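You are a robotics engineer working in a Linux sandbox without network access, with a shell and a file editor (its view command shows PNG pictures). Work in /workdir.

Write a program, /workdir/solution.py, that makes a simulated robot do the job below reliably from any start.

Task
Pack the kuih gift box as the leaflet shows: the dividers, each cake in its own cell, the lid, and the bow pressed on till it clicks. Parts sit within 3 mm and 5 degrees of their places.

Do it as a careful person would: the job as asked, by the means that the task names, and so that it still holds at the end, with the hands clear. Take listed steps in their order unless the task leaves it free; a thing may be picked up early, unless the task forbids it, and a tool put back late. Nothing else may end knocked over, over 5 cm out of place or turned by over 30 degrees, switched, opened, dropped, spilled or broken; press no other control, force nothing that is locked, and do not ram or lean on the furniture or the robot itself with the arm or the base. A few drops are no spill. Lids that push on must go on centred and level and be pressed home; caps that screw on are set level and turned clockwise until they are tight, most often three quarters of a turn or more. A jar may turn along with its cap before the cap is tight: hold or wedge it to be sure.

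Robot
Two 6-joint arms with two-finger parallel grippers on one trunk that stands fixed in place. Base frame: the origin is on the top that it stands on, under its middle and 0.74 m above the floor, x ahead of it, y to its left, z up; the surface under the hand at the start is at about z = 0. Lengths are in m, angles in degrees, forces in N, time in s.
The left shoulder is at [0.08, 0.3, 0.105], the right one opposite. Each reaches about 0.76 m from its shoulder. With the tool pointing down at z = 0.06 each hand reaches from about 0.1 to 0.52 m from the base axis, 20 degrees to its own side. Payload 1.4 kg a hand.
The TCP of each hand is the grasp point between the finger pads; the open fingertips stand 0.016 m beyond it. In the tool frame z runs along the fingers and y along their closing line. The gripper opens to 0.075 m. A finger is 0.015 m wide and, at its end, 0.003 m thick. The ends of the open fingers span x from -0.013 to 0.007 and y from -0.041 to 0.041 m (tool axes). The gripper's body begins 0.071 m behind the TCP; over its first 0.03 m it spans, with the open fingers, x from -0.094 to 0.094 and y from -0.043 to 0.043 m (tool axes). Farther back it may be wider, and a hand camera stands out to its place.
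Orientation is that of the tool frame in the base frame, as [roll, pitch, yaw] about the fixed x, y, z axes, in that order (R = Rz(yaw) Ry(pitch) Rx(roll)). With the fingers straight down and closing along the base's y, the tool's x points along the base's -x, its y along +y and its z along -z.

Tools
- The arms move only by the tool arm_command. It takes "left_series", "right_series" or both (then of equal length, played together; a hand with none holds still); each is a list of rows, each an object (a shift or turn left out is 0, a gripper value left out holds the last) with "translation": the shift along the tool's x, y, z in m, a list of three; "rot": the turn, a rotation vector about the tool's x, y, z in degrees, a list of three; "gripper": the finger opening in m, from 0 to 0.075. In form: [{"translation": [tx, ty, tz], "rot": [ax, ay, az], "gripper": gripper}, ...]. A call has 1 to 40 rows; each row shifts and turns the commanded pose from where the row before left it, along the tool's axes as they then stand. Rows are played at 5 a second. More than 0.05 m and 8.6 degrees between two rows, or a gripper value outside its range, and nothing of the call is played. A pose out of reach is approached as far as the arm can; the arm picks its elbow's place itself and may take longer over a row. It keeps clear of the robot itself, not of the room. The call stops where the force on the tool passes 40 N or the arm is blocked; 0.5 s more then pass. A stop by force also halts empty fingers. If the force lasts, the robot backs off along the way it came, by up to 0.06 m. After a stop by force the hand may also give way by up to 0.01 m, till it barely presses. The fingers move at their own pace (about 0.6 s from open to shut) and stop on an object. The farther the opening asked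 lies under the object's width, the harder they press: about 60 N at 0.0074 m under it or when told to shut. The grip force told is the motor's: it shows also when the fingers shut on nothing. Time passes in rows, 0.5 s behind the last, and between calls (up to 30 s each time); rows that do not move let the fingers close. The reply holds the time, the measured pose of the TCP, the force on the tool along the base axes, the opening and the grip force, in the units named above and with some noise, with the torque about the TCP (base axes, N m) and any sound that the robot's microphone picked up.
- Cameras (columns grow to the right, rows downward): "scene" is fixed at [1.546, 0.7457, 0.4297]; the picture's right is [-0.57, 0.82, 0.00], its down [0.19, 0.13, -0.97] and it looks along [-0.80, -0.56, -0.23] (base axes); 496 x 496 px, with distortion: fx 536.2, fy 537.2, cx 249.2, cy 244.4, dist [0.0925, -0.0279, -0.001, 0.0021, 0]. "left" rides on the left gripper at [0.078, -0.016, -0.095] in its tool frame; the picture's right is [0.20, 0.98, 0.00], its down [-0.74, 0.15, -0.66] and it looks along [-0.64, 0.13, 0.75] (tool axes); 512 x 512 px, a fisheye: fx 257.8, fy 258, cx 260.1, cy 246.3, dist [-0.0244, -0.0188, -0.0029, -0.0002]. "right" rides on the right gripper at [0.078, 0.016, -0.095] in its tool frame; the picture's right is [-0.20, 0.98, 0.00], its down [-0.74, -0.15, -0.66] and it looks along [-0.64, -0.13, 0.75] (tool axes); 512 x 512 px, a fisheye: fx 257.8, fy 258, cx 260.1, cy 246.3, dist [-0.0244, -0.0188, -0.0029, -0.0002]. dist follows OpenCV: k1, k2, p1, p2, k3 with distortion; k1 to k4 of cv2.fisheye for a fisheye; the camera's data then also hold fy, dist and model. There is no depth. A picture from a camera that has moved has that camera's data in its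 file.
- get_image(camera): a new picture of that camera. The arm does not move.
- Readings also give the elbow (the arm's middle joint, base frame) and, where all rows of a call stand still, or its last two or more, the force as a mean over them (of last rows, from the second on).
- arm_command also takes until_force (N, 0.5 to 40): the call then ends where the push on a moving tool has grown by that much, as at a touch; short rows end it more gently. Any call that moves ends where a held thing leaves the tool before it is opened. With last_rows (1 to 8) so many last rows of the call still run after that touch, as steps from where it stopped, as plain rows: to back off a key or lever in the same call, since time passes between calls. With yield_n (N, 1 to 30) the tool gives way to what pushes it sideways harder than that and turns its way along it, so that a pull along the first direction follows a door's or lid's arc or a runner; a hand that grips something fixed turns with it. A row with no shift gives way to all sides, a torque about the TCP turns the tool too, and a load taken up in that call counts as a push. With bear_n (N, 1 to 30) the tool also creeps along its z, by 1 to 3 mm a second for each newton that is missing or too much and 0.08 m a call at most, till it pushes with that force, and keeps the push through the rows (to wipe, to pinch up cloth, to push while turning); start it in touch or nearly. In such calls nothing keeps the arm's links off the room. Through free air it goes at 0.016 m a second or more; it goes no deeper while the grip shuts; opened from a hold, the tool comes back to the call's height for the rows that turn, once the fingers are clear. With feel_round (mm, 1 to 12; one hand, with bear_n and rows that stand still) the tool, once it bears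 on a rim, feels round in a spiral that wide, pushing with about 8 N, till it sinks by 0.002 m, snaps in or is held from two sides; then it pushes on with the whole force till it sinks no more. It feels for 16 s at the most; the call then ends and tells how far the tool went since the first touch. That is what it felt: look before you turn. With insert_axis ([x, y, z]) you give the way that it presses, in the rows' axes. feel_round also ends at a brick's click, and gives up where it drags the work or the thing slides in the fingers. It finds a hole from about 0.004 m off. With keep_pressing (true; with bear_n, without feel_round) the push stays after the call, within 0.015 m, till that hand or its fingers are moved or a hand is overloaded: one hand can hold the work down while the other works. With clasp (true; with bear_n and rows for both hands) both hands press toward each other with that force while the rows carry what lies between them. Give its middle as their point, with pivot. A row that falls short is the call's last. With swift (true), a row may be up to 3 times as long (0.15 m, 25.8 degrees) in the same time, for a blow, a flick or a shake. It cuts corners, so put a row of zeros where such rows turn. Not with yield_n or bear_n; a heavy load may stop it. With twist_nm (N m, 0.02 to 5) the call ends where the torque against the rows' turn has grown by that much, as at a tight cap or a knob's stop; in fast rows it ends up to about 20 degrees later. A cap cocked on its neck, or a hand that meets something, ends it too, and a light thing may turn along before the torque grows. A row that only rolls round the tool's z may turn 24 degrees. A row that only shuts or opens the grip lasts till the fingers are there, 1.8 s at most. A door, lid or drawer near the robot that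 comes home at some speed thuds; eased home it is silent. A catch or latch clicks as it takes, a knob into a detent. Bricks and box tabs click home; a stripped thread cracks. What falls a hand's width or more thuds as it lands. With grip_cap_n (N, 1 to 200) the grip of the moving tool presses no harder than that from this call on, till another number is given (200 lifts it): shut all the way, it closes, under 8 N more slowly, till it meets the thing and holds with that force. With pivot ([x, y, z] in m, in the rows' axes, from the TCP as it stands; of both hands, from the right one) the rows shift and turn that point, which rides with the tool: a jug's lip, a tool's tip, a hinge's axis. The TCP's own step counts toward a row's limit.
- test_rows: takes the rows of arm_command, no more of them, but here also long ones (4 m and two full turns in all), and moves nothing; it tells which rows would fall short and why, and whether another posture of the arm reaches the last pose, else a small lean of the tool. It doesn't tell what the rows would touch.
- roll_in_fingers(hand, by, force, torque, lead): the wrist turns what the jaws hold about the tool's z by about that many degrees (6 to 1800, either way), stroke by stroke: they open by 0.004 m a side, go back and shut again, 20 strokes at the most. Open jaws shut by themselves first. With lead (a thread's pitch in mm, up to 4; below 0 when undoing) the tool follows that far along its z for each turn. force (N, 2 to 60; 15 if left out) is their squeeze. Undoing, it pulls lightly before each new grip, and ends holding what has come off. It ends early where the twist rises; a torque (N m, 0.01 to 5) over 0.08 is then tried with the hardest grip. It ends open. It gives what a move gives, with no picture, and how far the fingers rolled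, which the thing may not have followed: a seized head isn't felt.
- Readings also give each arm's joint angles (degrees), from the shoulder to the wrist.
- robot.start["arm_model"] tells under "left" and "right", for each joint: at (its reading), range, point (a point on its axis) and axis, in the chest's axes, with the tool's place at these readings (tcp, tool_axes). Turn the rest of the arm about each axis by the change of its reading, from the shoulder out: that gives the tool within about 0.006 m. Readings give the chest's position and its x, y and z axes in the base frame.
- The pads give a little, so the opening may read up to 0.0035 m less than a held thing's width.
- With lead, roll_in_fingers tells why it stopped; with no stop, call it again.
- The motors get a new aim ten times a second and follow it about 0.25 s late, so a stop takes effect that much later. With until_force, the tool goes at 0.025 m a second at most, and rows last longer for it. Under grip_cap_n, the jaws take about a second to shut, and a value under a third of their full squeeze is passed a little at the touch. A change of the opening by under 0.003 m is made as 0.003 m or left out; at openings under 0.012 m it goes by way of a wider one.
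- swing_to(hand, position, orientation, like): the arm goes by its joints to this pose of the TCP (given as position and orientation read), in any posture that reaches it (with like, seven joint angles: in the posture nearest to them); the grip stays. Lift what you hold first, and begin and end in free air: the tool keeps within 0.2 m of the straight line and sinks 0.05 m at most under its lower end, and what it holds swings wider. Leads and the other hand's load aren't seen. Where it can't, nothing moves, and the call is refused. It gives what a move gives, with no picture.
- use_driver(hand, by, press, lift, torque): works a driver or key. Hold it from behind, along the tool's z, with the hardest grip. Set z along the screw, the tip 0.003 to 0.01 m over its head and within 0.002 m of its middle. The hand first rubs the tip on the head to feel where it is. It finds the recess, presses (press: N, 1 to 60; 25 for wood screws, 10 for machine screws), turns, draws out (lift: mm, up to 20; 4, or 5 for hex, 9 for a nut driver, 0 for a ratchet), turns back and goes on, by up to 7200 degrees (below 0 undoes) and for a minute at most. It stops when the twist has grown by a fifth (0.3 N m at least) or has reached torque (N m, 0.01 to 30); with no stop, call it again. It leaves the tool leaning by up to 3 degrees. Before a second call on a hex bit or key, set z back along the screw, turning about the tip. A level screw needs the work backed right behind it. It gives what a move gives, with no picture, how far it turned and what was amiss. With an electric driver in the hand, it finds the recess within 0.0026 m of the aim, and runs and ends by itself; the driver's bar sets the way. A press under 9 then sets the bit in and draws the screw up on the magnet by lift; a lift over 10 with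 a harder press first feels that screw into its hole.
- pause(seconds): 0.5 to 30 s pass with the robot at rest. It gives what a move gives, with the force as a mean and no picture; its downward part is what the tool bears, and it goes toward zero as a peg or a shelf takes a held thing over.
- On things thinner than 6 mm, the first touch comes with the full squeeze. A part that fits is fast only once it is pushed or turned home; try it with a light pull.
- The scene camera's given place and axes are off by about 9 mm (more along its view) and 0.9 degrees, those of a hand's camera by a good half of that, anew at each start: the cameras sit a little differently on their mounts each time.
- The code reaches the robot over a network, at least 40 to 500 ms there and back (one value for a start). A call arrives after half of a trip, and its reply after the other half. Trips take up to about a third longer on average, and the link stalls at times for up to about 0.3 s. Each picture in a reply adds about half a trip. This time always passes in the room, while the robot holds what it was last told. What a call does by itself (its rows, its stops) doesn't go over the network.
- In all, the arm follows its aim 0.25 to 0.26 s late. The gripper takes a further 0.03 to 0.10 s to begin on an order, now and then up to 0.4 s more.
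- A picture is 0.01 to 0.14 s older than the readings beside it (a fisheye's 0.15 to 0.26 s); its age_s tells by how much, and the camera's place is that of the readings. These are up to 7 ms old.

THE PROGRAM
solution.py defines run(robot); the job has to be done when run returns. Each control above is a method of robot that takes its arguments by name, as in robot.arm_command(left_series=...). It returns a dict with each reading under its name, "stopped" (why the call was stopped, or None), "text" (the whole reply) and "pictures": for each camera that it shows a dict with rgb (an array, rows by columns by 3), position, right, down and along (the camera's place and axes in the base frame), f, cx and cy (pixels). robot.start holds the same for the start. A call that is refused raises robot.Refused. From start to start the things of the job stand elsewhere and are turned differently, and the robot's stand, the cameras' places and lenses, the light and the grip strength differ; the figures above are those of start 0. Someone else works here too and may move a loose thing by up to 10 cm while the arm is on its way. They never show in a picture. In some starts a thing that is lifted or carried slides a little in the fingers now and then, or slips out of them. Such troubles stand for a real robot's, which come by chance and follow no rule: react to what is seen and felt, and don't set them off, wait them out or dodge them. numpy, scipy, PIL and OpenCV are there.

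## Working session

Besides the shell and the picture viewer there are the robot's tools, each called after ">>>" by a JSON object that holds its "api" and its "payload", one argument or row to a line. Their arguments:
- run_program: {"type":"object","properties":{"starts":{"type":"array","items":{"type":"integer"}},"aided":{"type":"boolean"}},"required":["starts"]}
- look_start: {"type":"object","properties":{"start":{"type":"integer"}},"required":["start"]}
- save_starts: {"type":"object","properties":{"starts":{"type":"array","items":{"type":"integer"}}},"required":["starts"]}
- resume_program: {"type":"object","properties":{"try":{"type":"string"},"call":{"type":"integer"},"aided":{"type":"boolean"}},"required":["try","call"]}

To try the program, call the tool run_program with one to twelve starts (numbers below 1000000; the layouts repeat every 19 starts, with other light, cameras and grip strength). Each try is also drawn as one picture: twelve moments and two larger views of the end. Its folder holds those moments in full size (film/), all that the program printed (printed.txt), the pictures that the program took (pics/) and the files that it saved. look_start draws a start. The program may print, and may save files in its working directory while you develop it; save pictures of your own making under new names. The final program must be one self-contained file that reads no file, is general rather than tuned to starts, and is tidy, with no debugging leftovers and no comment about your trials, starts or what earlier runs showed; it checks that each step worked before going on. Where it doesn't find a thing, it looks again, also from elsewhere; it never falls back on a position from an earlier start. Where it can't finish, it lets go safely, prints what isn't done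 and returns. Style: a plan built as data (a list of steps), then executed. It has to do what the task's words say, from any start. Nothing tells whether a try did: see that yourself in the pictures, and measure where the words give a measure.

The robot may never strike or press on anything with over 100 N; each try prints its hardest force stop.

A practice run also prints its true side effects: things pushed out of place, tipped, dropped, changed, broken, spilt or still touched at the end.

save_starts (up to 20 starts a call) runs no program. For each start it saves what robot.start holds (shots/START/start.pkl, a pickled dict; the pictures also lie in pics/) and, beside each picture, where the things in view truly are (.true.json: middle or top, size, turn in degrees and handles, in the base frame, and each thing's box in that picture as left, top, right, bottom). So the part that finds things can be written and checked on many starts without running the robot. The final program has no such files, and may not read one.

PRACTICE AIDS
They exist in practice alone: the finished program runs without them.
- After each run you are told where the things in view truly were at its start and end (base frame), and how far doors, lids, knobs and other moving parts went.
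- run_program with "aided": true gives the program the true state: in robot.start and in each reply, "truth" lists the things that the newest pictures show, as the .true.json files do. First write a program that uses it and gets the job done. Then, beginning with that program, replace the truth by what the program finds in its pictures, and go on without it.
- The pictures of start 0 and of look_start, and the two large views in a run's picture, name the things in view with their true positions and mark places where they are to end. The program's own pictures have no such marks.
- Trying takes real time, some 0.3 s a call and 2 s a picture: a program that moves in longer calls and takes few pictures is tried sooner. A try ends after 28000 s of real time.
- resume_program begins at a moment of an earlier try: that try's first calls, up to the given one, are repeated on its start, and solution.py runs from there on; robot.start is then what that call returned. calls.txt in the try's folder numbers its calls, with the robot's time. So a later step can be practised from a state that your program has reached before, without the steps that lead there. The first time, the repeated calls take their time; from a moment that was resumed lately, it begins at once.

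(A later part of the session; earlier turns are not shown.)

View /workdir/dev/m0.png

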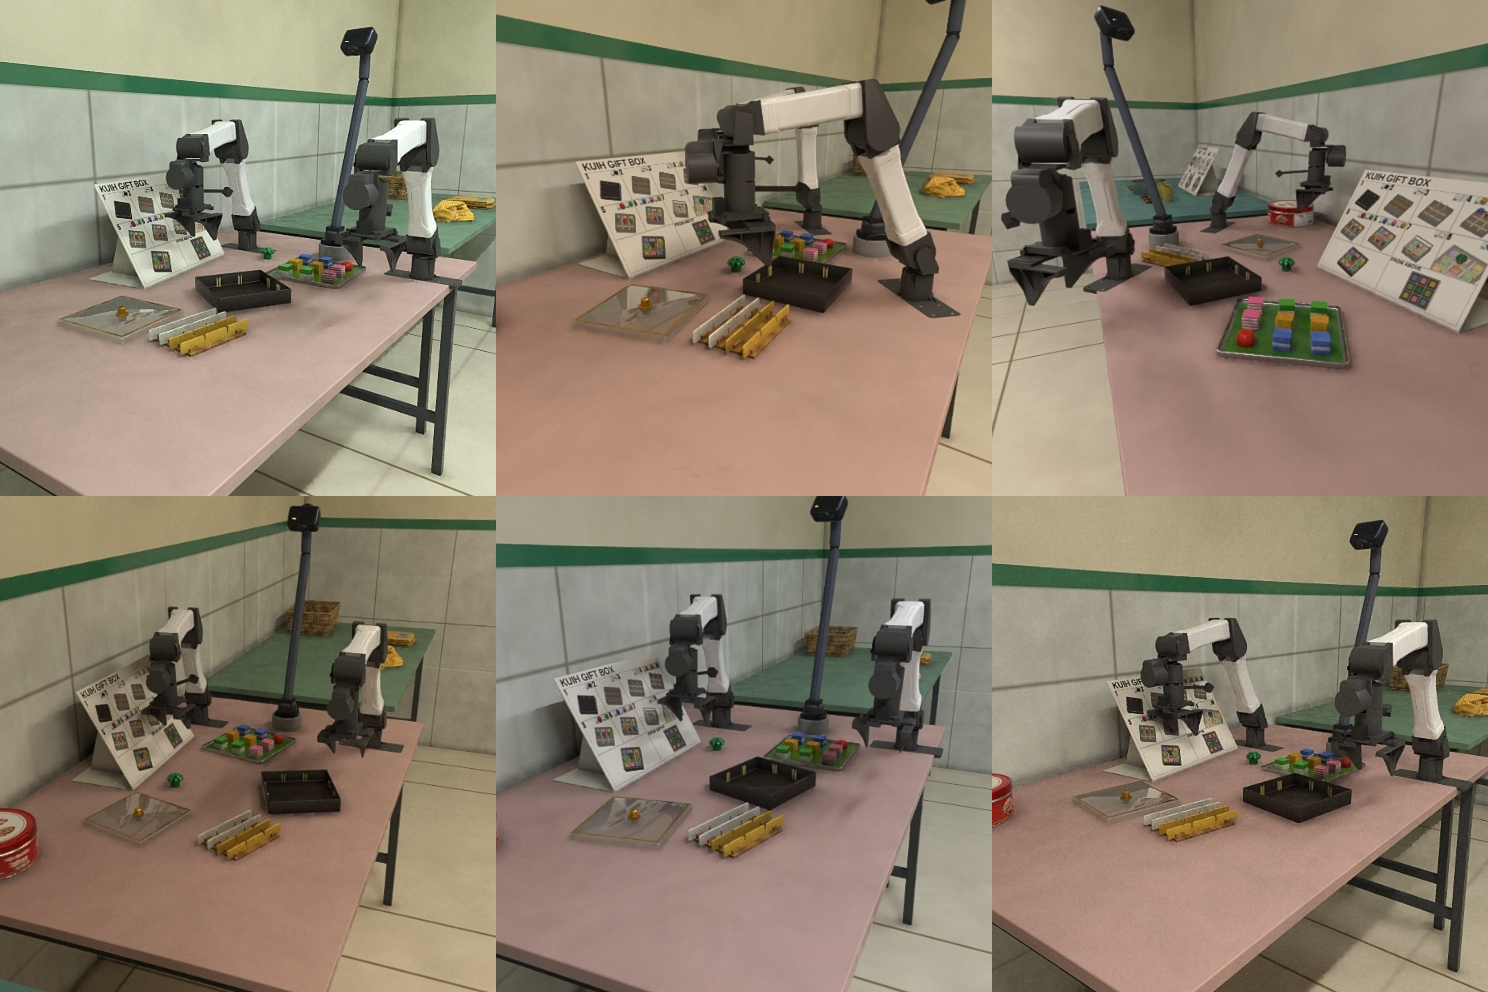

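View /workdir/dev/m6.png

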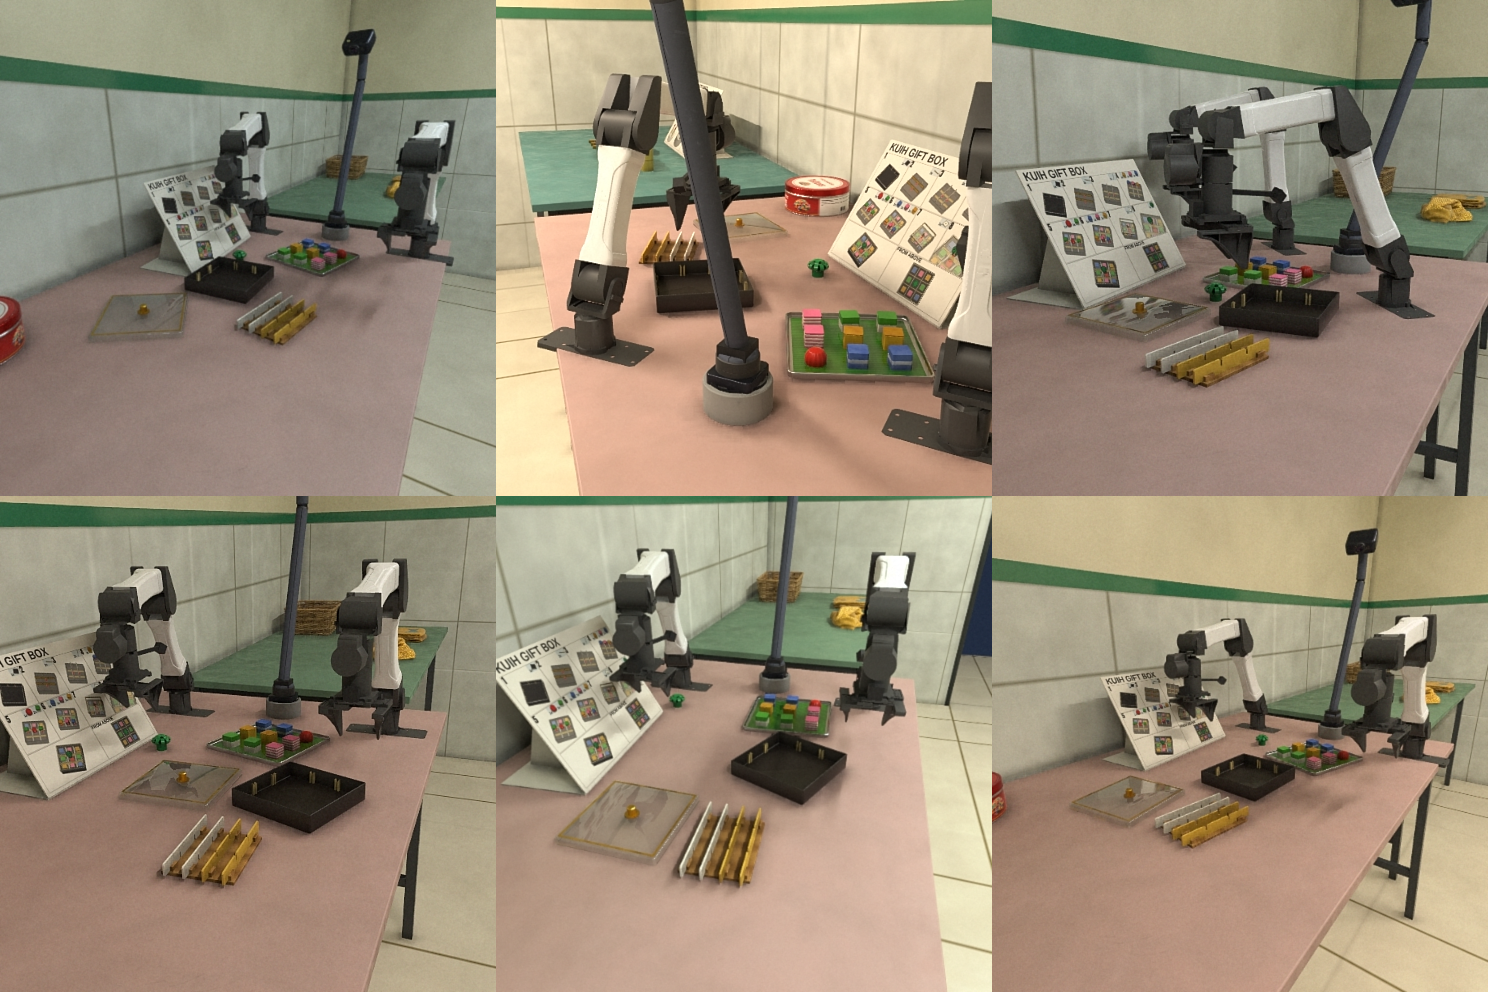

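View /workdir/dev/m12.png

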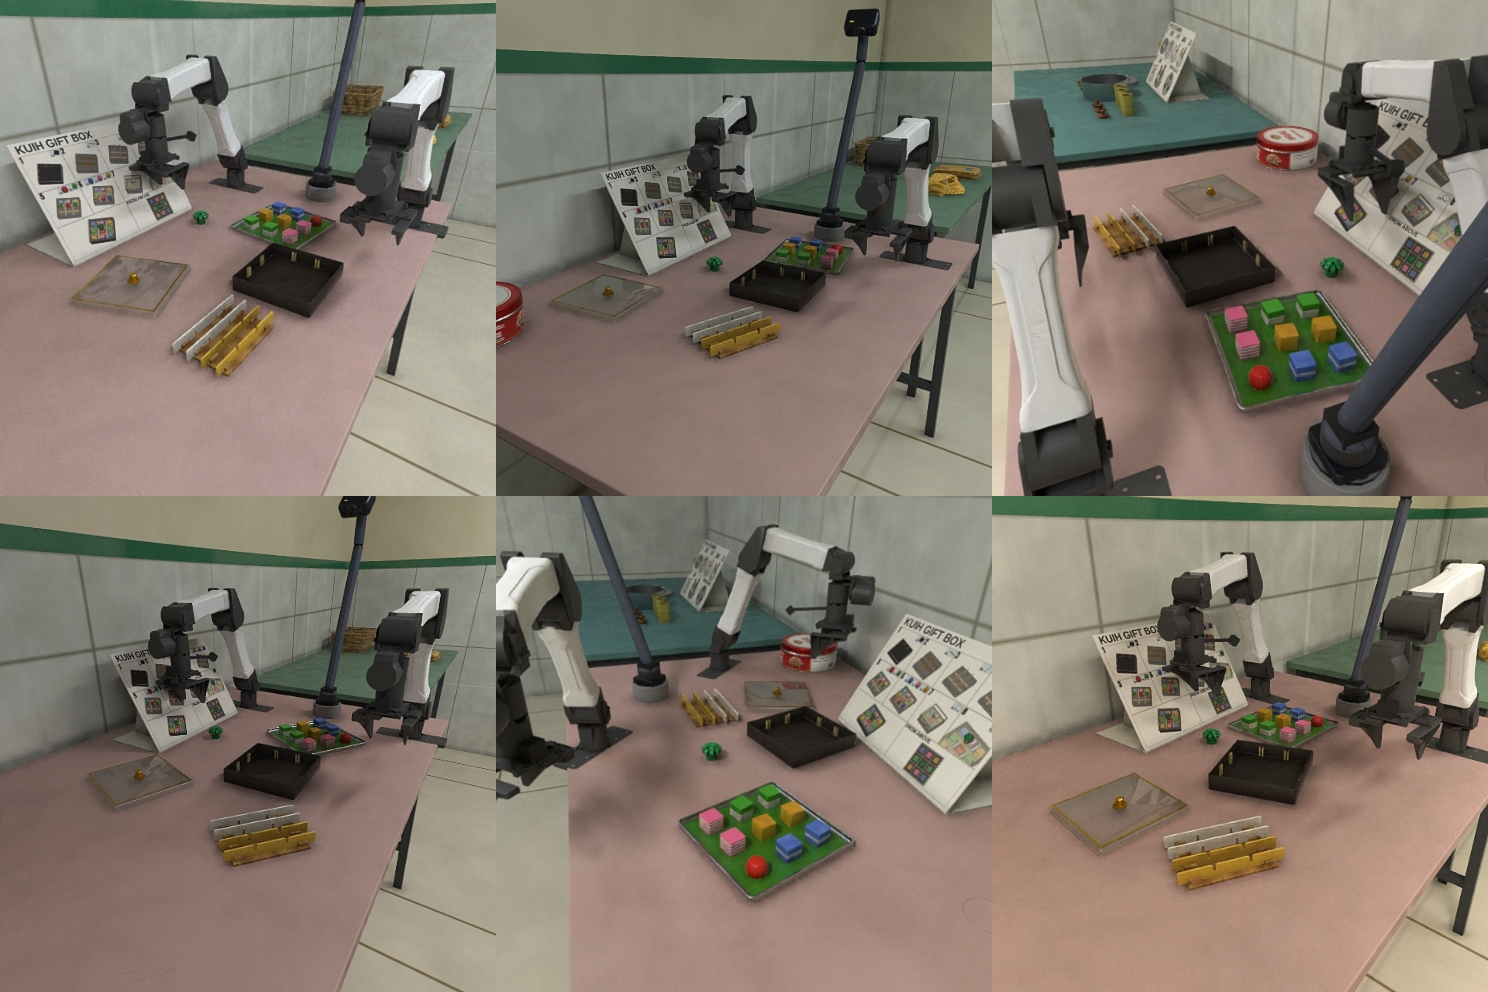

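```bash
cd /workdir; cat > dev/layouts2.py <<'E'
import json,pickle,numpy as np,cv2
ims=[]
for s in range(19):
    d=pickle.load(open(f'shots/{s}/start.pkl','rb'))
    t=json.load(open(f'shots/{s}/pics/000_scene.true.json'))['things']
    g=lambda n:[x for x in t if n in x['name']]
    c=lambda n:np.mean([x['centre'][:2] for x in g(n)],0).round(2).tolist() if g(n) else None
    y=lambda n:g(n)[0]['yaw'] if g(n) else None
    print(s,'cam',d['pictures']['scene']['position'].round(2),'box',c('box'),y('box'),'div',c('divider'),y('divider'),'cake',c('cake'),y('cake'),'lid',c('lid'),y('lid'),'bow',c('bow'),len(t),'L',np.round(d['left_position'],2),'R',np.round(d['right_position'],2))
    im=np.full((380,380,3),255,np.uint8)
    P=lambda p:(int(190-p[1]*270),int(330-p[0]*270))
    for sy in(.3,-.3):
        cv2.circle(im,P((.06,sy)),8,(0,0,0),-1); cv2.circle(im,P((.06,sy)),int(.6*270),(200,200,200),1)
    for x in t:
        a=np.radians(x['yaw']);R=np.array([[np.cos(a),-np.sin(a)],[np.sin(a),np.cos(a)]])
        pts=[P(R@(np.array(q)*x['size'][:2]/2)+x['centre'][:2]) for q in[(1,1),(1,-1),(-1,-1),(-1,1)]]
        col={'gift':(0,0,0),'yell':(0,180,220),'whit':(150,150,150),'pink':(200,100,255),'blue':(255,0,0),'gree':(0,180,0),'red ':(0,0,255),'clea':(200,200,0),'ribb':(0,100,0)}[x['name'][:4]]
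        cv2.polylines(im,[np.array(pts)],True,col,2)
    for h in('left','right'): cv2.drawMarker(im,P(d[h+'_position']),(255,0,255))
    cv2.putText(im,str(s),(5,20),0,.7,(0,0,0),2);cv2.rectangle(im,(0,0),(379,379),(0,0,0))
    ims.append(im)
ims.append(im*0)
cv2.imwrite('dev/lay.png',np.vstack([np.hstack(ims[i:i+5]) for i in range(0,20,5)]))
E
python3 dev/layouts2.py
```

```text
0 cam [1.55 0.75 0.43] box [0.5, -0.01] 57.0 div [0.75, 0.07] 171.0 cake [0.2, 0.04] 179.0 lid [0.78, -0.13] -177.0 bow [0.14, -0.17] 16 L [0.39 0.3  0.11] R [ 0.39 -0.22  0.12]
1 cam [0.61 1.05 0.38] box [0.29, 0.21] -133.0 div [0.45, 0.38] -132.0 cake [0.2, -0.06] -138.0 lid [0.63, 0.26] -121.0 bow [0.4, 0.07] 16 L [0.4  0.3  0.12] R [ 0.31 -0.3   0.13]
2 cam [ 0.75 -1.1   0.38] box [0.32, -0.27] -40.0 div [0.12, -0.13] -11.0 cake [0.55, -0.42] -82.0 lid [0.32, 0.09] 71.0 bow [0.46, -0.08] 16 L [0.4  0.3  0.11] R [ 0.19 -0.63  0.12]
3 cam [2.04 0.61 0.78] box [0.5, 0.19] 25.0 div [0.76, 0.12] 157.0 cake [0.21, -0.06] 162.0 lid [0.76, -0.15] 166.0 bow [0.56, -0.15] 16 L [0.4  0.3  0.11] R [ 0.39 -0.22  0.12]
4 cam [1.7  0.51 0.53] box [0.51, 0.03] -16.0 div [0.75, 0.08] 162.0 cake [0.22, 0.07] 175.0 lid [0.79, -0.15] -80.0 bow [0.29, -0.2] 16 L [0.4  0.3  0.11] R [ 0.39 -0.22  0.12]
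5 cam [1.49 0.79 0.46] box [0.45, 0.12] 80.0 div [0.7, 0.02] 167.0 cake [0.18, 0.0] 174.0 lid [0.7, -0.2] 168.0 bow [0.24, -0.17] 16 L [0.4  0.3  0.11] R [ 0.4  -0.3   0.12]
6 cam [1.41 0.39 0.46] box [0.56, -0.12] -177.0 div [0.69, 0.08] 172.0 cake [0.26, 0.0] 160.0 lid [0.82, -0.21] -146.0 bow [0.4, -0.19] 16 L [0.4  0.3  0.12] R [ 0.3  -0.24  0.13]
7 cam [-0.74 -0.35  0.53] box [0.34, 0.25] -55.0 div [0.52, 0.44] -157.0 cake [0.25, -0.09] -162.0 lid [0.76, 0.37] 139.0 bow [0.54, 0.07] 16 L [0.39 0.3  0.12] R [ 0.31 -0.3   0.13]
8 cam [0.79 1.47 0.38] box [0.32, 0.33] -128.0 div [0.51, 0.51] -147.0 cake [0.24, 0.04] -146.0 lid [0.58, 0.26] -51.0 bow [0.4, 0.17] 16 L [0.4  0.3  0.12] R [ 0.31 -0.3   0.13]
9 cam [1.6  0.53 0.51] box [0.56, 0.22] 70.0 div [0.8, 0.14] -176.0 cake [0.26, 0.05] 158.0 lid [0.56, -0.04] -88.0 bow [0.37, -0.19] 16 L [0.39 0.3  0.11] R [ 0.39 -0.22  0.12]
10 cam [1.33 0.3  0.53] box [0.49, 0.15] -22.0 div [0.77, 0.09] -175.0 cake [0.21, 0.09] 180.0 lid [0.75, -0.1] 89.0 bow [0.22, -0.24] 16 L [0.4  0.3  0.11] R [ 0.39 -0.22  0.12]
11 cam [1.3  0.55 0.41] box [0.54, -0.0] -93.0 div [0.78, 0.05] 170.0 cake [0.27, 0.06] 158.0 lid [0.81, -0.17] -173.0 bow [0.24, -0.16] 16 L [0.4  0.3  0.11] R [ 0.4  -0.3   0.12]
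12 cam [1.24 0.46 0.53] box [0.52, 0.14] 0.0 div [0.75, 0.12] 177.0 cake [0.27, 0.0] 167.0 lid [0.72, -0.15] -73.0 bow [0.38, -0.22] 16 L [0.4  0.3  0.11] R [ 0.4  -0.3   0.12]
13 cam [1.6  0.64 0.55] box [0.49, 0.07] -87.0 div [0.75, 0.1] 158.0 cake [0.22, 0.03] -175.0 lid [0.76, -0.25] -174.0 bow [0.46, -0.15] 16 L [0.4  0.3  0.12] R [ 0.3  -0.24  0.12]
14 cam [-0.29  0.23  0.55] box [0.48, 0.0] -86.0 div [0.69, 0.14] -170.0 cake [0.23, -0.04] 170.0 lid [0.8, -0.1] -169.0 bow [0.38, -0.21] 16 L [0.4 0.3 0.1] R [ 0.4  -0.3   0.12]
15 cam [1.32 0.48 0.46] box [0.53, 0.06] 4.0 div [0.77, 0.16] 141.0 cake [0.24, 0.05] 142.0 lid [0.73, -0.2] -21.0 bow [0.4, -0.22] 16 L [0.4  0.3  0.12] R [ 0.4  -0.3   0.12]
16 cam [ 0.8  -1.03  0.55] box [0.48, -0.06] -121.0 div [0.2, -0.02] -41.0 cake [0.54, -0.41] -32.0 lid [0.33, 0.16] 117.0 bow [0.33, -0.22] 16 L [0.39 0.3  0.12] R [ 0.19 -0.63  0.12]
17 cam [1.19 0.57 0.5 ] box [0.48, 0.04] 111.0 div [0.74, 0.16] 151.0 cake [0.22, -0.09] 173.0 lid [0.77, -0.08] 175.0 bow [0.42, -0.17] 16 L [0.4  0.3  0.13] R [ 0.39 -0.22  0.13]
18 cam [-0.82 -0.2   0.58] box [0.32, 0.22] -36.0 div [0.52, 0.35] -148.0 cake [0.25, -0.08] -136.0 lid [0.74, 0.21] 37.0 bow [0.45, 0.1] 16 L [0.39 0.3  0.12] R [ 0.31 -0.3   0.13]
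```

View /workdir/dev/lay.png

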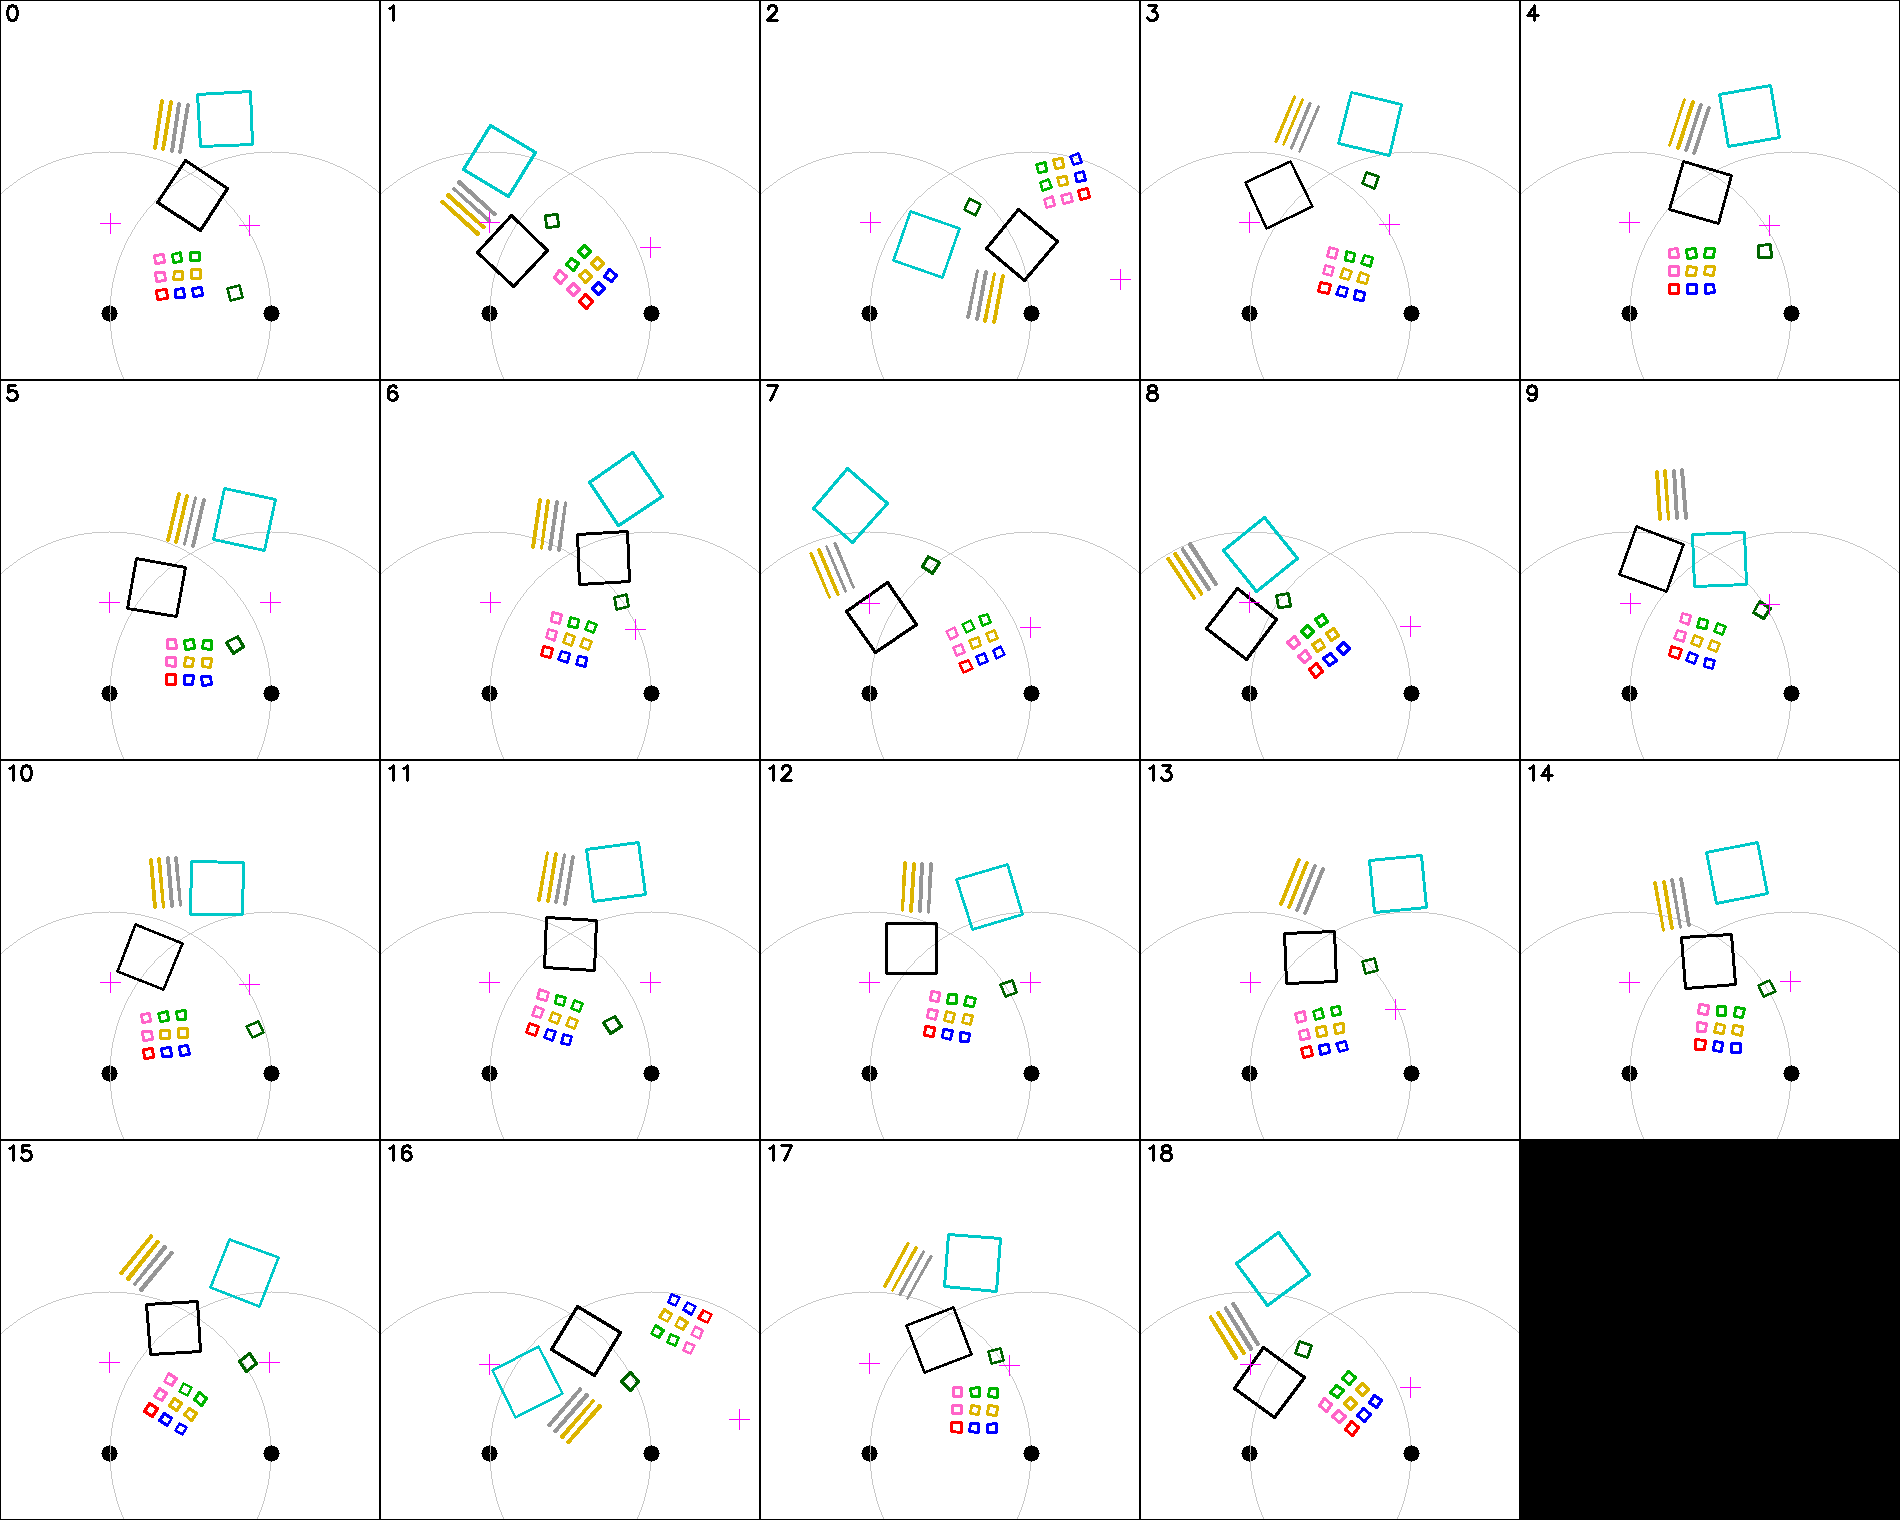

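```bash
cd /workdir; cat > dev/base.py <<'E'
import numpy as np, cv2, json, pickle
from scipy.spatial.transform import Rotation as Rot
def rpy(o): return Rot.from_euler('xyz',o,degrees=True).as_matrix()
def to_rpy(R): return Rot.from_matrix(R).as_euler('xyz',degrees=True)
def camR(p): return np.array([p['right'],p['down'],p['along']]).T
def rays(p,uv):
    uv=np.asarray(uv,float).reshape(-1,1,2)
    K=np.array([[p['f'],0,p['cx']],[0,p['fy'],p['cy']],[0,0,1]])
    if p['model']=='fisheye':
        x=(uv[:,0]-[p['cx'],p['cy']])/[p['f'],p['fy']]; rd=np.linalg.norm(x,axis=1); t=rd.copy(); k=p['dist']
        for _ in range(20): t=rd/(1+k[0]*t**2+k[1]*t**4+k[2]*t**6+k[3]*t**8)
        return np.c_[x/np.maximum(rd,1e-9)[:,None]*np.sin(t)[:,None],np.cos(t)]
    x=cv2.undistortPoints(uv,K,np.array(p['dist']))[:,0]
    d=np.c_[x,np.ones(len(x))]; return d/np.linalg.norm(d,axis=1)[:,None]
def onplane(p,uv,z=0):
    d=rays(p,uv)@camR(p).T; o=np.array(p['position'])
    return o+d*((z-o[2])/d[:,2])[:,None]
E
python3 - <<'E'
import sys; sys.path.insert(0,'/workdir/dev')
from base import *
d=pickle.load(open('/workdir/shots/0/start.pkl','rb'))
p=d['pictures']['scene']
print(onplane(p,[(147,288),(228,256),(335,258)]))
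im=cv2.resize(p['rgb'][150:370,40:400,::-1],None,fx=4,fy=4,interpolation=cv2.INTER_CUBIC);cv2.imwrite('/workdir/dev/z.png',im)
for s in range(19):
    d=pickle.load(open(f'/workdir/shots/{s}/start.pkl','rb'))
    o=[]
    for h in('left','right'):
        p=d['pictures'][h];R=rpy(d[h+'_orientation'])
        o+=[(R.T@(p['position']-d[h+'_position'])).round(4),(R.T@p['along']).round(3),p['f'],p['cx'],p['cy']]
    print(s,*o,p['dist'])
E
```

```text
[[ 0.59759067 -0.24653089  0.        ]
 [ 0.20634953 -0.27775957  0.        ]
 [ 0.03082509  0.01680104  0.        ]]
0 [ 0.0778 -0.0167 -0.0953] [-0.643  0.132  0.755] 257.8 260.1 246.3 [ 0.078   0.0169 -0.0954] [-0.643 -0.134  0.754] 257.8 260.1 246.3 [-0.0244 -0.0188 -0.0029 -0.0002]
1 [ 0.0771 -0.0169 -0.0955] [-0.643  0.133  0.754] 257.8 260.1 246.3 [ 0.0787  0.0164 -0.095 ] [-0.644 -0.133  0.754] 257.8 260.1 246.3 [-0.0244 -0.0188 -0.0029 -0.0002]
2 [ 0.0774 -0.0168 -0.0951] [-0.643  0.134  0.754] 257.8 260.1 246.3 [ 0.0785  0.0167 -0.0949] [-0.644 -0.132  0.754] 257.8 260.1 246.3 [-0.0244 -0.0188 -0.0029 -0.0002]
3 [ 0.0781 -0.0173 -0.0952] [-0.642  0.133  0.755] 257.8 260.1 246.3 [ 0.0782  0.0168 -0.0952] [-0.643 -0.134  0.754] 257.8 260.1 246.3 [-0.0244 -0.0188 -0.0029 -0.0002]
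4 [ 0.0769 -0.0153 -0.0951] [-0.643  0.132  0.755] 257.8 260.1 246.3 [ 0.0782  0.0155 -0.0956] [-0.642 -0.135  0.755] 257.8 260.1 246.3 [-0.0244 -0.0188 -0.0029 -0.0002]
5 [ 0.0768 -0.0163 -0.0956] [-0.641  0.132  0.756] 257.8 260.1 246.3 [ 0.0789  0.0158 -0.0952] [-0.642 -0.134  0.755] 257.8 260.1 246.3 [-0.0244 -0.0188 -0.0029 -0.0002]
6 [ 0.0775 -0.0168 -0.0951] [-0.643  0.133  0.754] 257.8 260.1 246.3 [ 0.0784  0.0167 -0.095 ] [-0.643 -0.133  0.754] 257.8 260.1 246.3 [-0.0244 -0.0188 -0.0029 -0.0002]
7 [ 0.0785 -0.016  -0.0953] [-0.643  0.134  0.754] 257.8 260.1 246.3 [ 0.0771  0.0161 -0.0952] [-0.642 -0.133  0.755] 257.8 260.1 246.3 [-0.0244 -0.0188 -0.0029 -0.0002]
8 [ 0.0773 -0.0161 -0.0953] [-0.644  0.133  0.754] 257.8 260.1 246.3 [ 0.0778  0.0159 -0.0949] [-0.643 -0.133  0.754] 257.8 260.1 246.3 [-0.0244 -0.0188 -0.0029 -0.0002]
9 [ 0.0771 -0.0157 -0.0953] [-0.642  0.135  0.755] 257.8 260.1 246.3 [ 0.0775  0.0153 -0.0944] [-0.643 -0.132  0.754] 257.8 260.1 246.3 [-0.0244 -0.0188 -0.0029 -0.0002]
10 [ 0.0785 -0.0168 -0.095 ] [-0.642  0.134  0.755] 257.8 260.1 246.3 [ 0.078   0.017  -0.0951] [-0.642 -0.132  0.755] 257.8 260.1 246.3 [-0.0244 -0.0188 -0.0029 -0.0002]
11 [ 0.0773 -0.0159 -0.0953] [-0.643  0.133  0.754] 257.8 260.1 246.3 [ 0.0782  0.0157 -0.0953] [-0.643 -0.133  0.754] 257.8 260.1 246.3 [-0.0244 -0.0188 -0.0029 -0.0002]
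12 [ 0.0783 -0.0173 -0.0954] [-0.642  0.133  0.755] 257.8 260.1 246.3 [ 0.0784  0.0171 -0.0954] [-0.642 -0.134  0.755] 257.8 260.1 246.3 [-0.0244 -0.0188 -0.0029 -0.0002]
13 [ 0.0769 -0.0166 -0.0953] [-0.644  0.132  0.754] 257.8 260.1 246.3 [ 0.0787  0.0167 -0.0954] [-0.643 -0.134  0.754] 257.8 260.1 246.3 [-0.0244 -0.0188 -0.0029 -0.0002]
14 [ 0.0769 -0.0165 -0.0957] [-0.643  0.134  0.754] 257.8 260.1 246.3 [ 0.0788  0.0162 -0.0952] [-0.644 -0.132  0.754] 257.8 260.1 246.3 [-0.0244 -0.0188 -0.0029 -0.0002]
15 [ 0.0781 -0.0152 -0.0954] [-0.642  0.133  0.755] 257.8 260.1 246.3 [ 0.0773  0.0156 -0.0953] [-0.643 -0.133  0.755] 257.8 260.1 246.3 [-0.0244 -0.0188 -0.0029 -0.0002]
16 [ 0.0778 -0.0153 -0.0952] [-0.643  0.131  0.755] 257.8 260.1 246.3 [ 0.0776  0.0155 -0.0949] [-0.643 -0.136  0.754] 257.8 260.1 246.3 [-0.0244 -0.0188 -0.0029 -0.0002]
17 [ 0.0786 -0.0169 -0.0951] [-0.643  0.134  0.755] 257.8 260.1 246.3 [ 0.0764  0.0167 -0.0934] [-0.642 -0.132  0.755] 257.8 260.1 246.3 [-0.0244 -0.0188 -0.0029 -0.0002]
18 [ 0.0789 -0.0156 -0.095 ] [-0.644  0.135  0.753] 257.8 260.1 246.3 [ 0.077   0.0162 -0.0956] [-0.644 -0.132  0.754] 257.8 260.1 246.3 [-0.0244 -0.0188 -0.0029 -0.0002]
```

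View /workdir/dev/z.png

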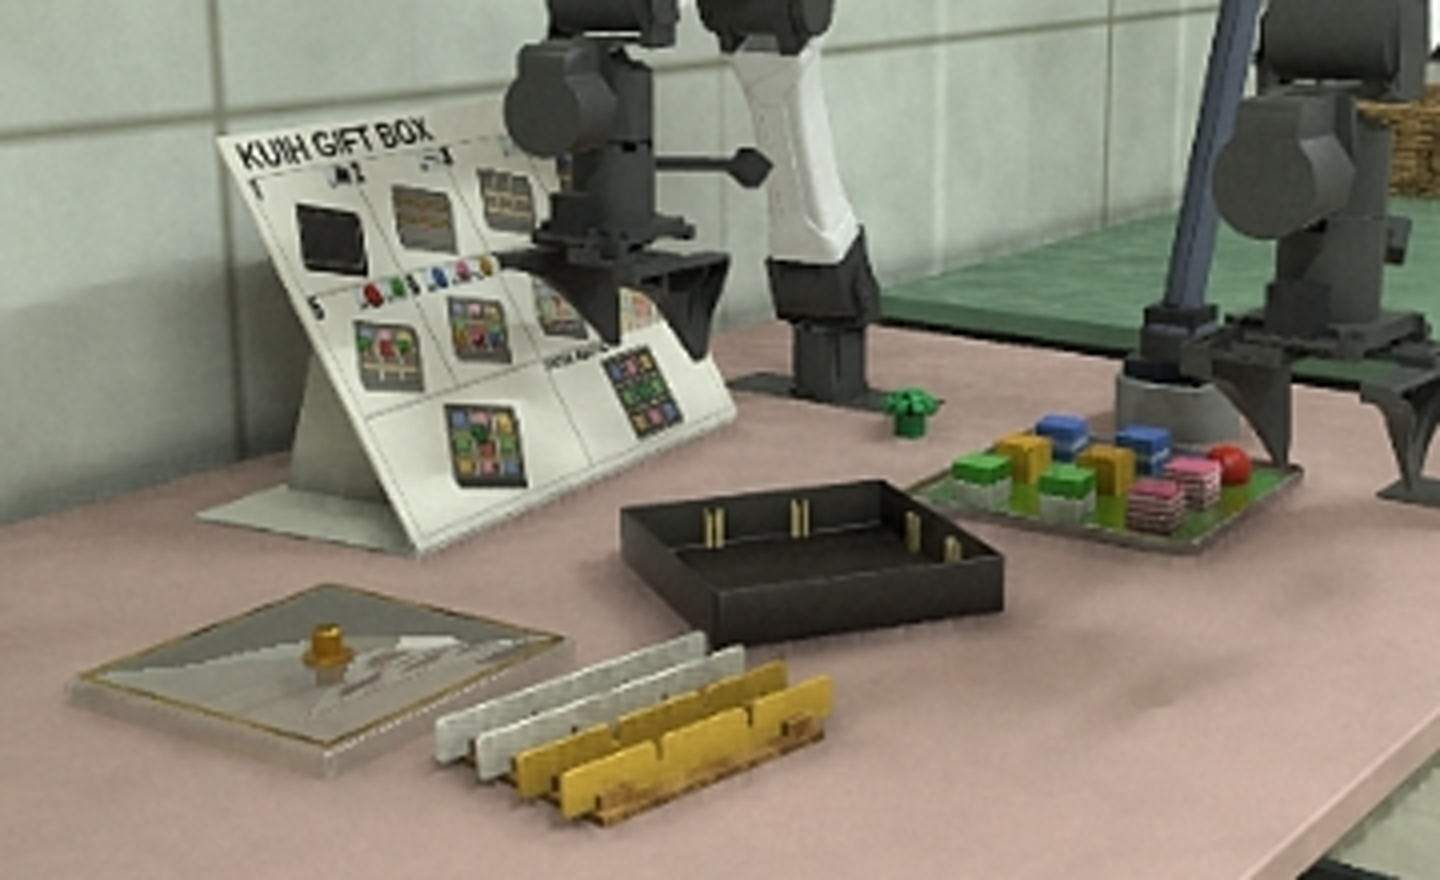

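```bash
cd /workdir; cat > dev/kin.py <<'E'
import numpy as np
from scipy.spatial.transform import Rotation as Rot
def rpy(o): return Rot.from_euler('xyz',o,degrees=True).as_matrix()
def to_rpy(R): return Rot.from_matrix(R).as_euler('xyz',degrees=True)
def expm(w):
    t=np.linalg.norm(w)
    if t<1e-12: return np.eye(3)
    k=np.asarray(w)/t; K=np.array([[0,-k[2],k[1]],[k[2],0,-k[0]],[-k[1],k[0],0]])
    return np.eye(3)+np.sin(t)*K+(1-np.cos(t))*K@K
def logm(R): return Rot.from_matrix(R).as_rotvec()
J6=[0,1,3,4,5,6]
class Kin:
    def __init__(s,start,hand):
        m=start['arm_model'][hand]; c=np.array([0,0,0.105])
        s.q0=np.radians(m['at'])[J6]; s.rng=np.radians(m['range'])[J6]
        s.P=np.array(m['point'])[J6]+c; s.A=np.array(m['axis'])[J6]; s.A/=np.linalg.norm(s.A,axis=1)[:,None]
        s.tcp=np.array(m['tcp'])+c; s.R=Rot.from_matrix(np.array(m['tool_axes']).T).as_matrix()
    def fk(s,q,full=False):
        R=np.eye(3);t=np.zeros(3);P=[];A=[]
        for i in range(6):
            P.append(R@s.P[i]+t);A.append(R@s.A[i])
            E=expm(s.A[i]*(q[i]-s.q0[i]))
            t=R@(s.P[i]-E@s.P[i])+t;R=R@E
        p=R@s.tcp+t;R=R@s.R
        return (p,R,np.array(P),np.array(A)) if full else (p,R)
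    def ik(s,p,R,q=None,n=60):
        q=(s.q0 if q is None else q).copy()
        for _ in range(n):
            pp,RR,P,A=s.fk(q,True)
            e=np.r_[p-pp,0.2*logm(R@RR.T)]
            if np.abs(e).max()<1e-5:break
            J=np.r_[np.cross(A,pp-P).T,0.2*A.T]
            dq=np.linalg.solve(J.T@J+1e-5*np.eye(6),J.T@e)
            dq*=min(1,0.4/max(np.abs(dq).max(),1e-9))
            q=np.clip(q+dq,s.rng[:,0],s.rng[:,1])
        return q,np.linalg.norm(e)
def toolR(head,tilt=0,roll=0):
    "fingers down, leaning out by tilt toward heading; roll about tool z"
    D=np.diag([-1.,1,-1])
    return expm([0,0,np.radians(head)])@expm([0,-np.radians(tilt),0])@D@expm([0,0,np.radians(roll)])
E
python3 - <<'E'
import sys,pickle; sys.path.insert(0,'/workdir/dev')
from kin import *
np.set_printoptions(precision=4,suppress=True,linewidth=150)
d=pickle.load(open('/workdir/shots/0/start.pkl','rb'))
for h in('left','right'):
  k=Kin(d,h)
  p,R,P,A=k.fk(np.radians([0,0,90,90,90,0]),True);print(p,R,P,A,sep='\n')
k=Kin(d,'left')
for tilt in (0,10,20,30,40,50,60,70,80):
  o=[]
  for roll in(0,45,90,115):
    r=0.3;q=None
    while True:
        q,e=k.ik(np.array([.06+r,.3,.02]),toolR(0,tilt,roll),q)
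        if e>1e-4:break
        r+=.004;ql=q
    o.append((round(r-.004,3),np.degrees(ql).round().tolist()))
  print(tilt,o)
E
cat > solution.py <<'E'
import sys,os,pickle
def run(robot):
    print(os.getcwd(),os.listdir('.'),os.path.exists('/workdir/dev/kin.py'),[a for a in dir(robot) if a[0]!='_'])
E
```

```text
[0.281  0.3    0.1888]
[[-1.     -0.0001 -0.0001]
 [-0.0001  1.     -0.    ]
 [ 0.0001 -0.     -1.    ]]
[[0.06   0.3    0.0641]
 [0.08   0.2999 0.105 ]
 [0.08   0.3    0.369 ]
 [0.325  0.3    0.4291]
 [0.3645 0.3    0.355 ]
 [0.325  0.3    0.3197]]
[[ 0.      0.     -1.    ]
 [-0.      1.      0.    ]
 [-0.      1.      0.    ]
 [-0.      1.      0.    ]
 [ 1.      0.     -0.0001]
 [ 0.0001  0.      1.    ]]
[ 0.2809 -0.3001  0.1887]
[[-1.      0.0001 -0.0001]
 [ 0.0001  1.     -0.    ]
 [ 0.0001 -0.     -1.    ]]
[[ 0.06   -0.3     0.0641]
 [ 0.08   -0.2999  0.105 ]
 [ 0.08   -0.2999  0.369 ]
 [ 0.3249 -0.3     0.4291]
 [ 0.3645 -0.3     0.355 ]
 [ 0.3249 -0.3     0.3197]]
[[ 0.      0.      1.    ]
 [ 0.0001  1.      0.    ]
 [ 0.0001  1.     -0.    ]
 [ 0.0001  1.     -0.    ]
 [-1.      0.0001  0.    ]
 [-0.0001 -0.     -1.    ]]
0 [(0.464, [-0.0, 65.0, 28.0, 86.0, 90.0, -0.0]), (0.476, [4.0, 65.0, 28.0, 86.0, 90.0, -42.0]), (0.504, [5.0, 64.0, 31.0, 85.0, 90.0, -85.0]), (0.524, [5.0, 64.0, 30.0, 86.0, 90.0, -110.0])]
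10 [(0.508, [-0.0, 68.0, 22.0, 80.0, 90.0, -0.0]), (0.52, [3.0, 67.0, 23.0, 79.0, 91.0, -42.0]), (0.552, [5.0, 69.0, 22.0, 79.0, 91.0, -85.0]), (0.572, [4.0, 70.0, 20.0, 80.0, 91.0, -111.0])]
20 [(0.552, [-0.0, 69.0, 21.0, 70.0, 90.0, -0.0]), (0.564, [3.0, 69.0, 23.0, 69.0, 91.0, -42.0]), (0.596, [5.0, 71.0, 21.0, 69.0, 92.0, -86.0]), (0.616, [4.0, 72.0, 19.0, 69.0, 91.0, -111.0])]
30 [(0.596, [-0.0, 69.0, 22.0, 58.0, 90.0, -0.0]), (0.608, [3.0, 70.0, 23.0, 57.0, 92.0, -42.0]), (0.636, [5.0, 70.0, 27.0, 53.0, 92.0, -86.0]), (0.656, [4.0, 72.0, 24.0, 54.0, 92.0, -111.0])]
40 [(0.64, [-0.0, 72.0, 21.0, 47.0, 90.0, -0.0]), (0.652, [3.0, 76.0, 16.0, 48.0, 92.0, -43.0]), (0.676, [4.0, 73.0, 27.0, 41.0, 93.0, -87.0]), (0.696, [4.0, 79.0, 16.0, 45.0, 93.0, -112.0])]
50 [(0.68, [-0.0, 74.0, 23.0, 33.0, 90.0, -0.0]), (0.688, [3.0, 74.0, 26.0, 30.0, 92.0, -43.0]), (0.712, [4.0, 77.0, 24.0, 29.0, 93.0, -87.0]), (0.728, [4.0, 84.0, 14.0, 32.0, 93.0, -113.0])]
60 [(0.716, [-0.0, 78.0, 22.0, 20.0, 90.0, -0.0]), (0.724, [3.0, 81.0, 17.0, 21.0, 93.0, -44.0]), (0.74, [4.0, 82.0, 22.0, 16.0, 94.0, -88.0]), (0.296, [4.0, 82.0, 22.0, 16.0, 94.0, -88.0])]
70 [(0.296, [4.0, 82.0, 22.0, 16.0, 94.0, -88.0]), (0.296, [4.0, 82.0, 22.0, 16.0, 94.0, -88.0]), (0.296, [4.0, 82.0, 22.0, 16.0, 94.0, -88.0]), (0.296, [4.0, 82.0, 22.0, 16.0, 94.0, -88.0])]
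80 [(0.296, [4.0, 82.0, 22.0, 16.0, 94.0, -88.0]), (0.296, [4.0, 82.0, 22.0, 16.0, 94.0, -88.0]), (0.296, [4.0, 82.0, 22.0, 16.0, 94.0, -88.0]), (0.296, [4.0, 82.0, 22.0, 16.0, 94.0, -88.0])]
```

>>> {"api": "run_program", "payload": {
  "starts": [0]
}}

```text
start 0: the program ran to its end; ended at 0 s after 0 calls; force stops 0; side effects: none; picture: runs/003_start0/film.png
truly, at the start (base frame, m): gift box middle [0.498, -0.01, 0.019], turned 57.0 degrees; yellow divider middle [0.761, 0.117, 0.017], turned 171.0 degrees; yellow divider middle [0.756, 0.085, 0.017], turned 171.0 degrees; white divider middle [0.751, 0.054, 0.017], turned 171.0 degrees; white divider middle [0.747, 0.022, 0.017], turned 171.0 degrees; yellow tapioca cake middle [0.202, 0.043, 0.018], turned 179.0 degrees; pink layer cake middle [0.263, 0.113, 0.018], turned -174.0 degrees; blue rice cake middle [0.136, 0.038, 0.018], turned -178.0 degrees; green rice cake middle [0.268, 0.048, 0.018], turned -171.0 degrees; red bean cake middle [0.131, 0.104, 0.017], turned -175.0 degrees; green rice cake middle [0.272, -0.018, 0.018], turned -179.0 degrees; blue rice cake middle [0.141, -0.028, 0.018], turned -172.0 degrees; pink layer cake middle [0.197, 0.109, 0.018], turned -176.0 degrees; yellow tapioca cake middle [0.207, -0.023, 0.018], turned -180.0 degrees; clear lid middle [0.78, -0.131, 0.016], turned -177.0 degrees; ribbon bow middle [0.137, -0.168, 0.018], turned -165.0 degrees
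truly, at the end (base frame, m): gift box middle [0.498, -0.01, 0.019], turned 57.0 degrees; yellow divider middle [0.761, 0.117, 0.017], turned 171.0 degrees; yellow divider middle [0.756, 0.085, 0.017], turned 171.0 degrees; white divider middle [0.751, 0.054, 0.017], turned 171.0 degrees; white divider middle [0.747, 0.022, 0.017], turned 171.0 degrees; yellow tapioca cake middle [0.202, 0.043, 0.018], turned 179.0 degrees; pink layer cake middle [0.263, 0.113, 0.018], turned -174.0 degrees; blue rice cake middle [0.136, 0.038, 0.018], turned -178.0 degrees; green rice cake middle [0.268, 0.048, 0.018], turned -171.0 degrees; red bean cake middle [0.131, 0.104, 0.017], turned -175.0 degrees; green rice cake middle [0.272, -0.018, 0.018], turned -179.0 degrees; blue rice cake middle [0.141, -0.028, 0.018], turned -172.0 degrees; pink layer cake middle [0.197, 0.109, 0.018], turned -176.0 degrees; yellow tapioca cake middle [0.207, -0.023, 0.018], turned -180.0 degrees; clear lid middle [0.78, -0.131, 0.016], turned -177.0 degrees; ribbon bow middle [0.137, -0.168, 0.018], turned -165.0 degrees
/workdir/runs/003_start0 ['.link', 'solution.py', 'printed.txt', 'pics'] True ['Refused', 'start']
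```

```bash
cd /workdir; cat > solution.py <<'E'
import sys,os,pickle
sys.path.insert(0,'/workdir/dev')
from kin import *
def run(robot):
    st=robot.start; log=[]
    K={h:Kin(st,h) for h in('left','right')}
    def sw(h,p,head,tilt,roll=0,pic=True):
        R=toolR(head,tilt,roll)
        q,e=K[h].ik(np.array(p,float),R)
        print('---',h,p,head,tilt,roll,'ik',np.degrees(q).round(1),round(e,4))
        try: r=robot.swing_to(hand=h,position=list(map(float,p)),orientation=list(map(float,to_rpy(R))))
        except robot.Refused as x: print('REF',x); return
        print('cmd',to_rpy(R).round(1));print(r['text'])
        if pic:
            robot.pause(seconds=0.5)
            r=robot.get_image(camera=h); print(r.keys(),r['text']); log.append(r)
    sw('right',(.2,-.2,.2),30,0,pic=False)
    sw('right',(.2,-.45,.25),-30,0,pic=False)
    sw('left',(.4,.05,.2),-45,0,0)
    sw('left',(.42,-.12,.15),-80,20,0)
    sw('left',(.42,-.17,.15),-80,20,0)
    sw('left',(.42,0.0,.15),-45,0,0)
    sw('left',(.48,0.0,.12),-35,15,0)
    sw('left',(.62,0.12,.12),-20,40,0)
    sw('left',(.66,0.1,.08),-20,45,0)
    sw('left',(.4,0.2,.2),-20,0,0)
    sw('left',(.22,0.05,.12),-60,0,0)
    sw('left',(.3,0.3,.2),0,0,0)
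    sw('right',(.14,-.14,.1),60,0,0)
    sw('right',(.3,-.1,.2),30,0,0)
    sw('right',(.62,-.13,.12),17,35,0)
    sw('right',(.7,-.13,.1),17,50,0)
    r=robot.arm_command(right_series=[{'translation':[0,0,0]}]*2);print(r['text'],r['pictures'].keys())
    r=robot.arm_command(right_series=[{'translation':[0,0,0]}]*2);print(r['text'])
    r=robot.arm_command(right_series=[{'translation':[0,0,-0.01],'gripper':0.03}]*2);print(r['text'])
    r=robot.arm_command(right_series=[{'translation':[0,0,0.01],'gripper':0.0}]*2);print(r['text'])
    pickle.dump(log,open('log.pkl','wb'))
E
```

```text
(no output)
```

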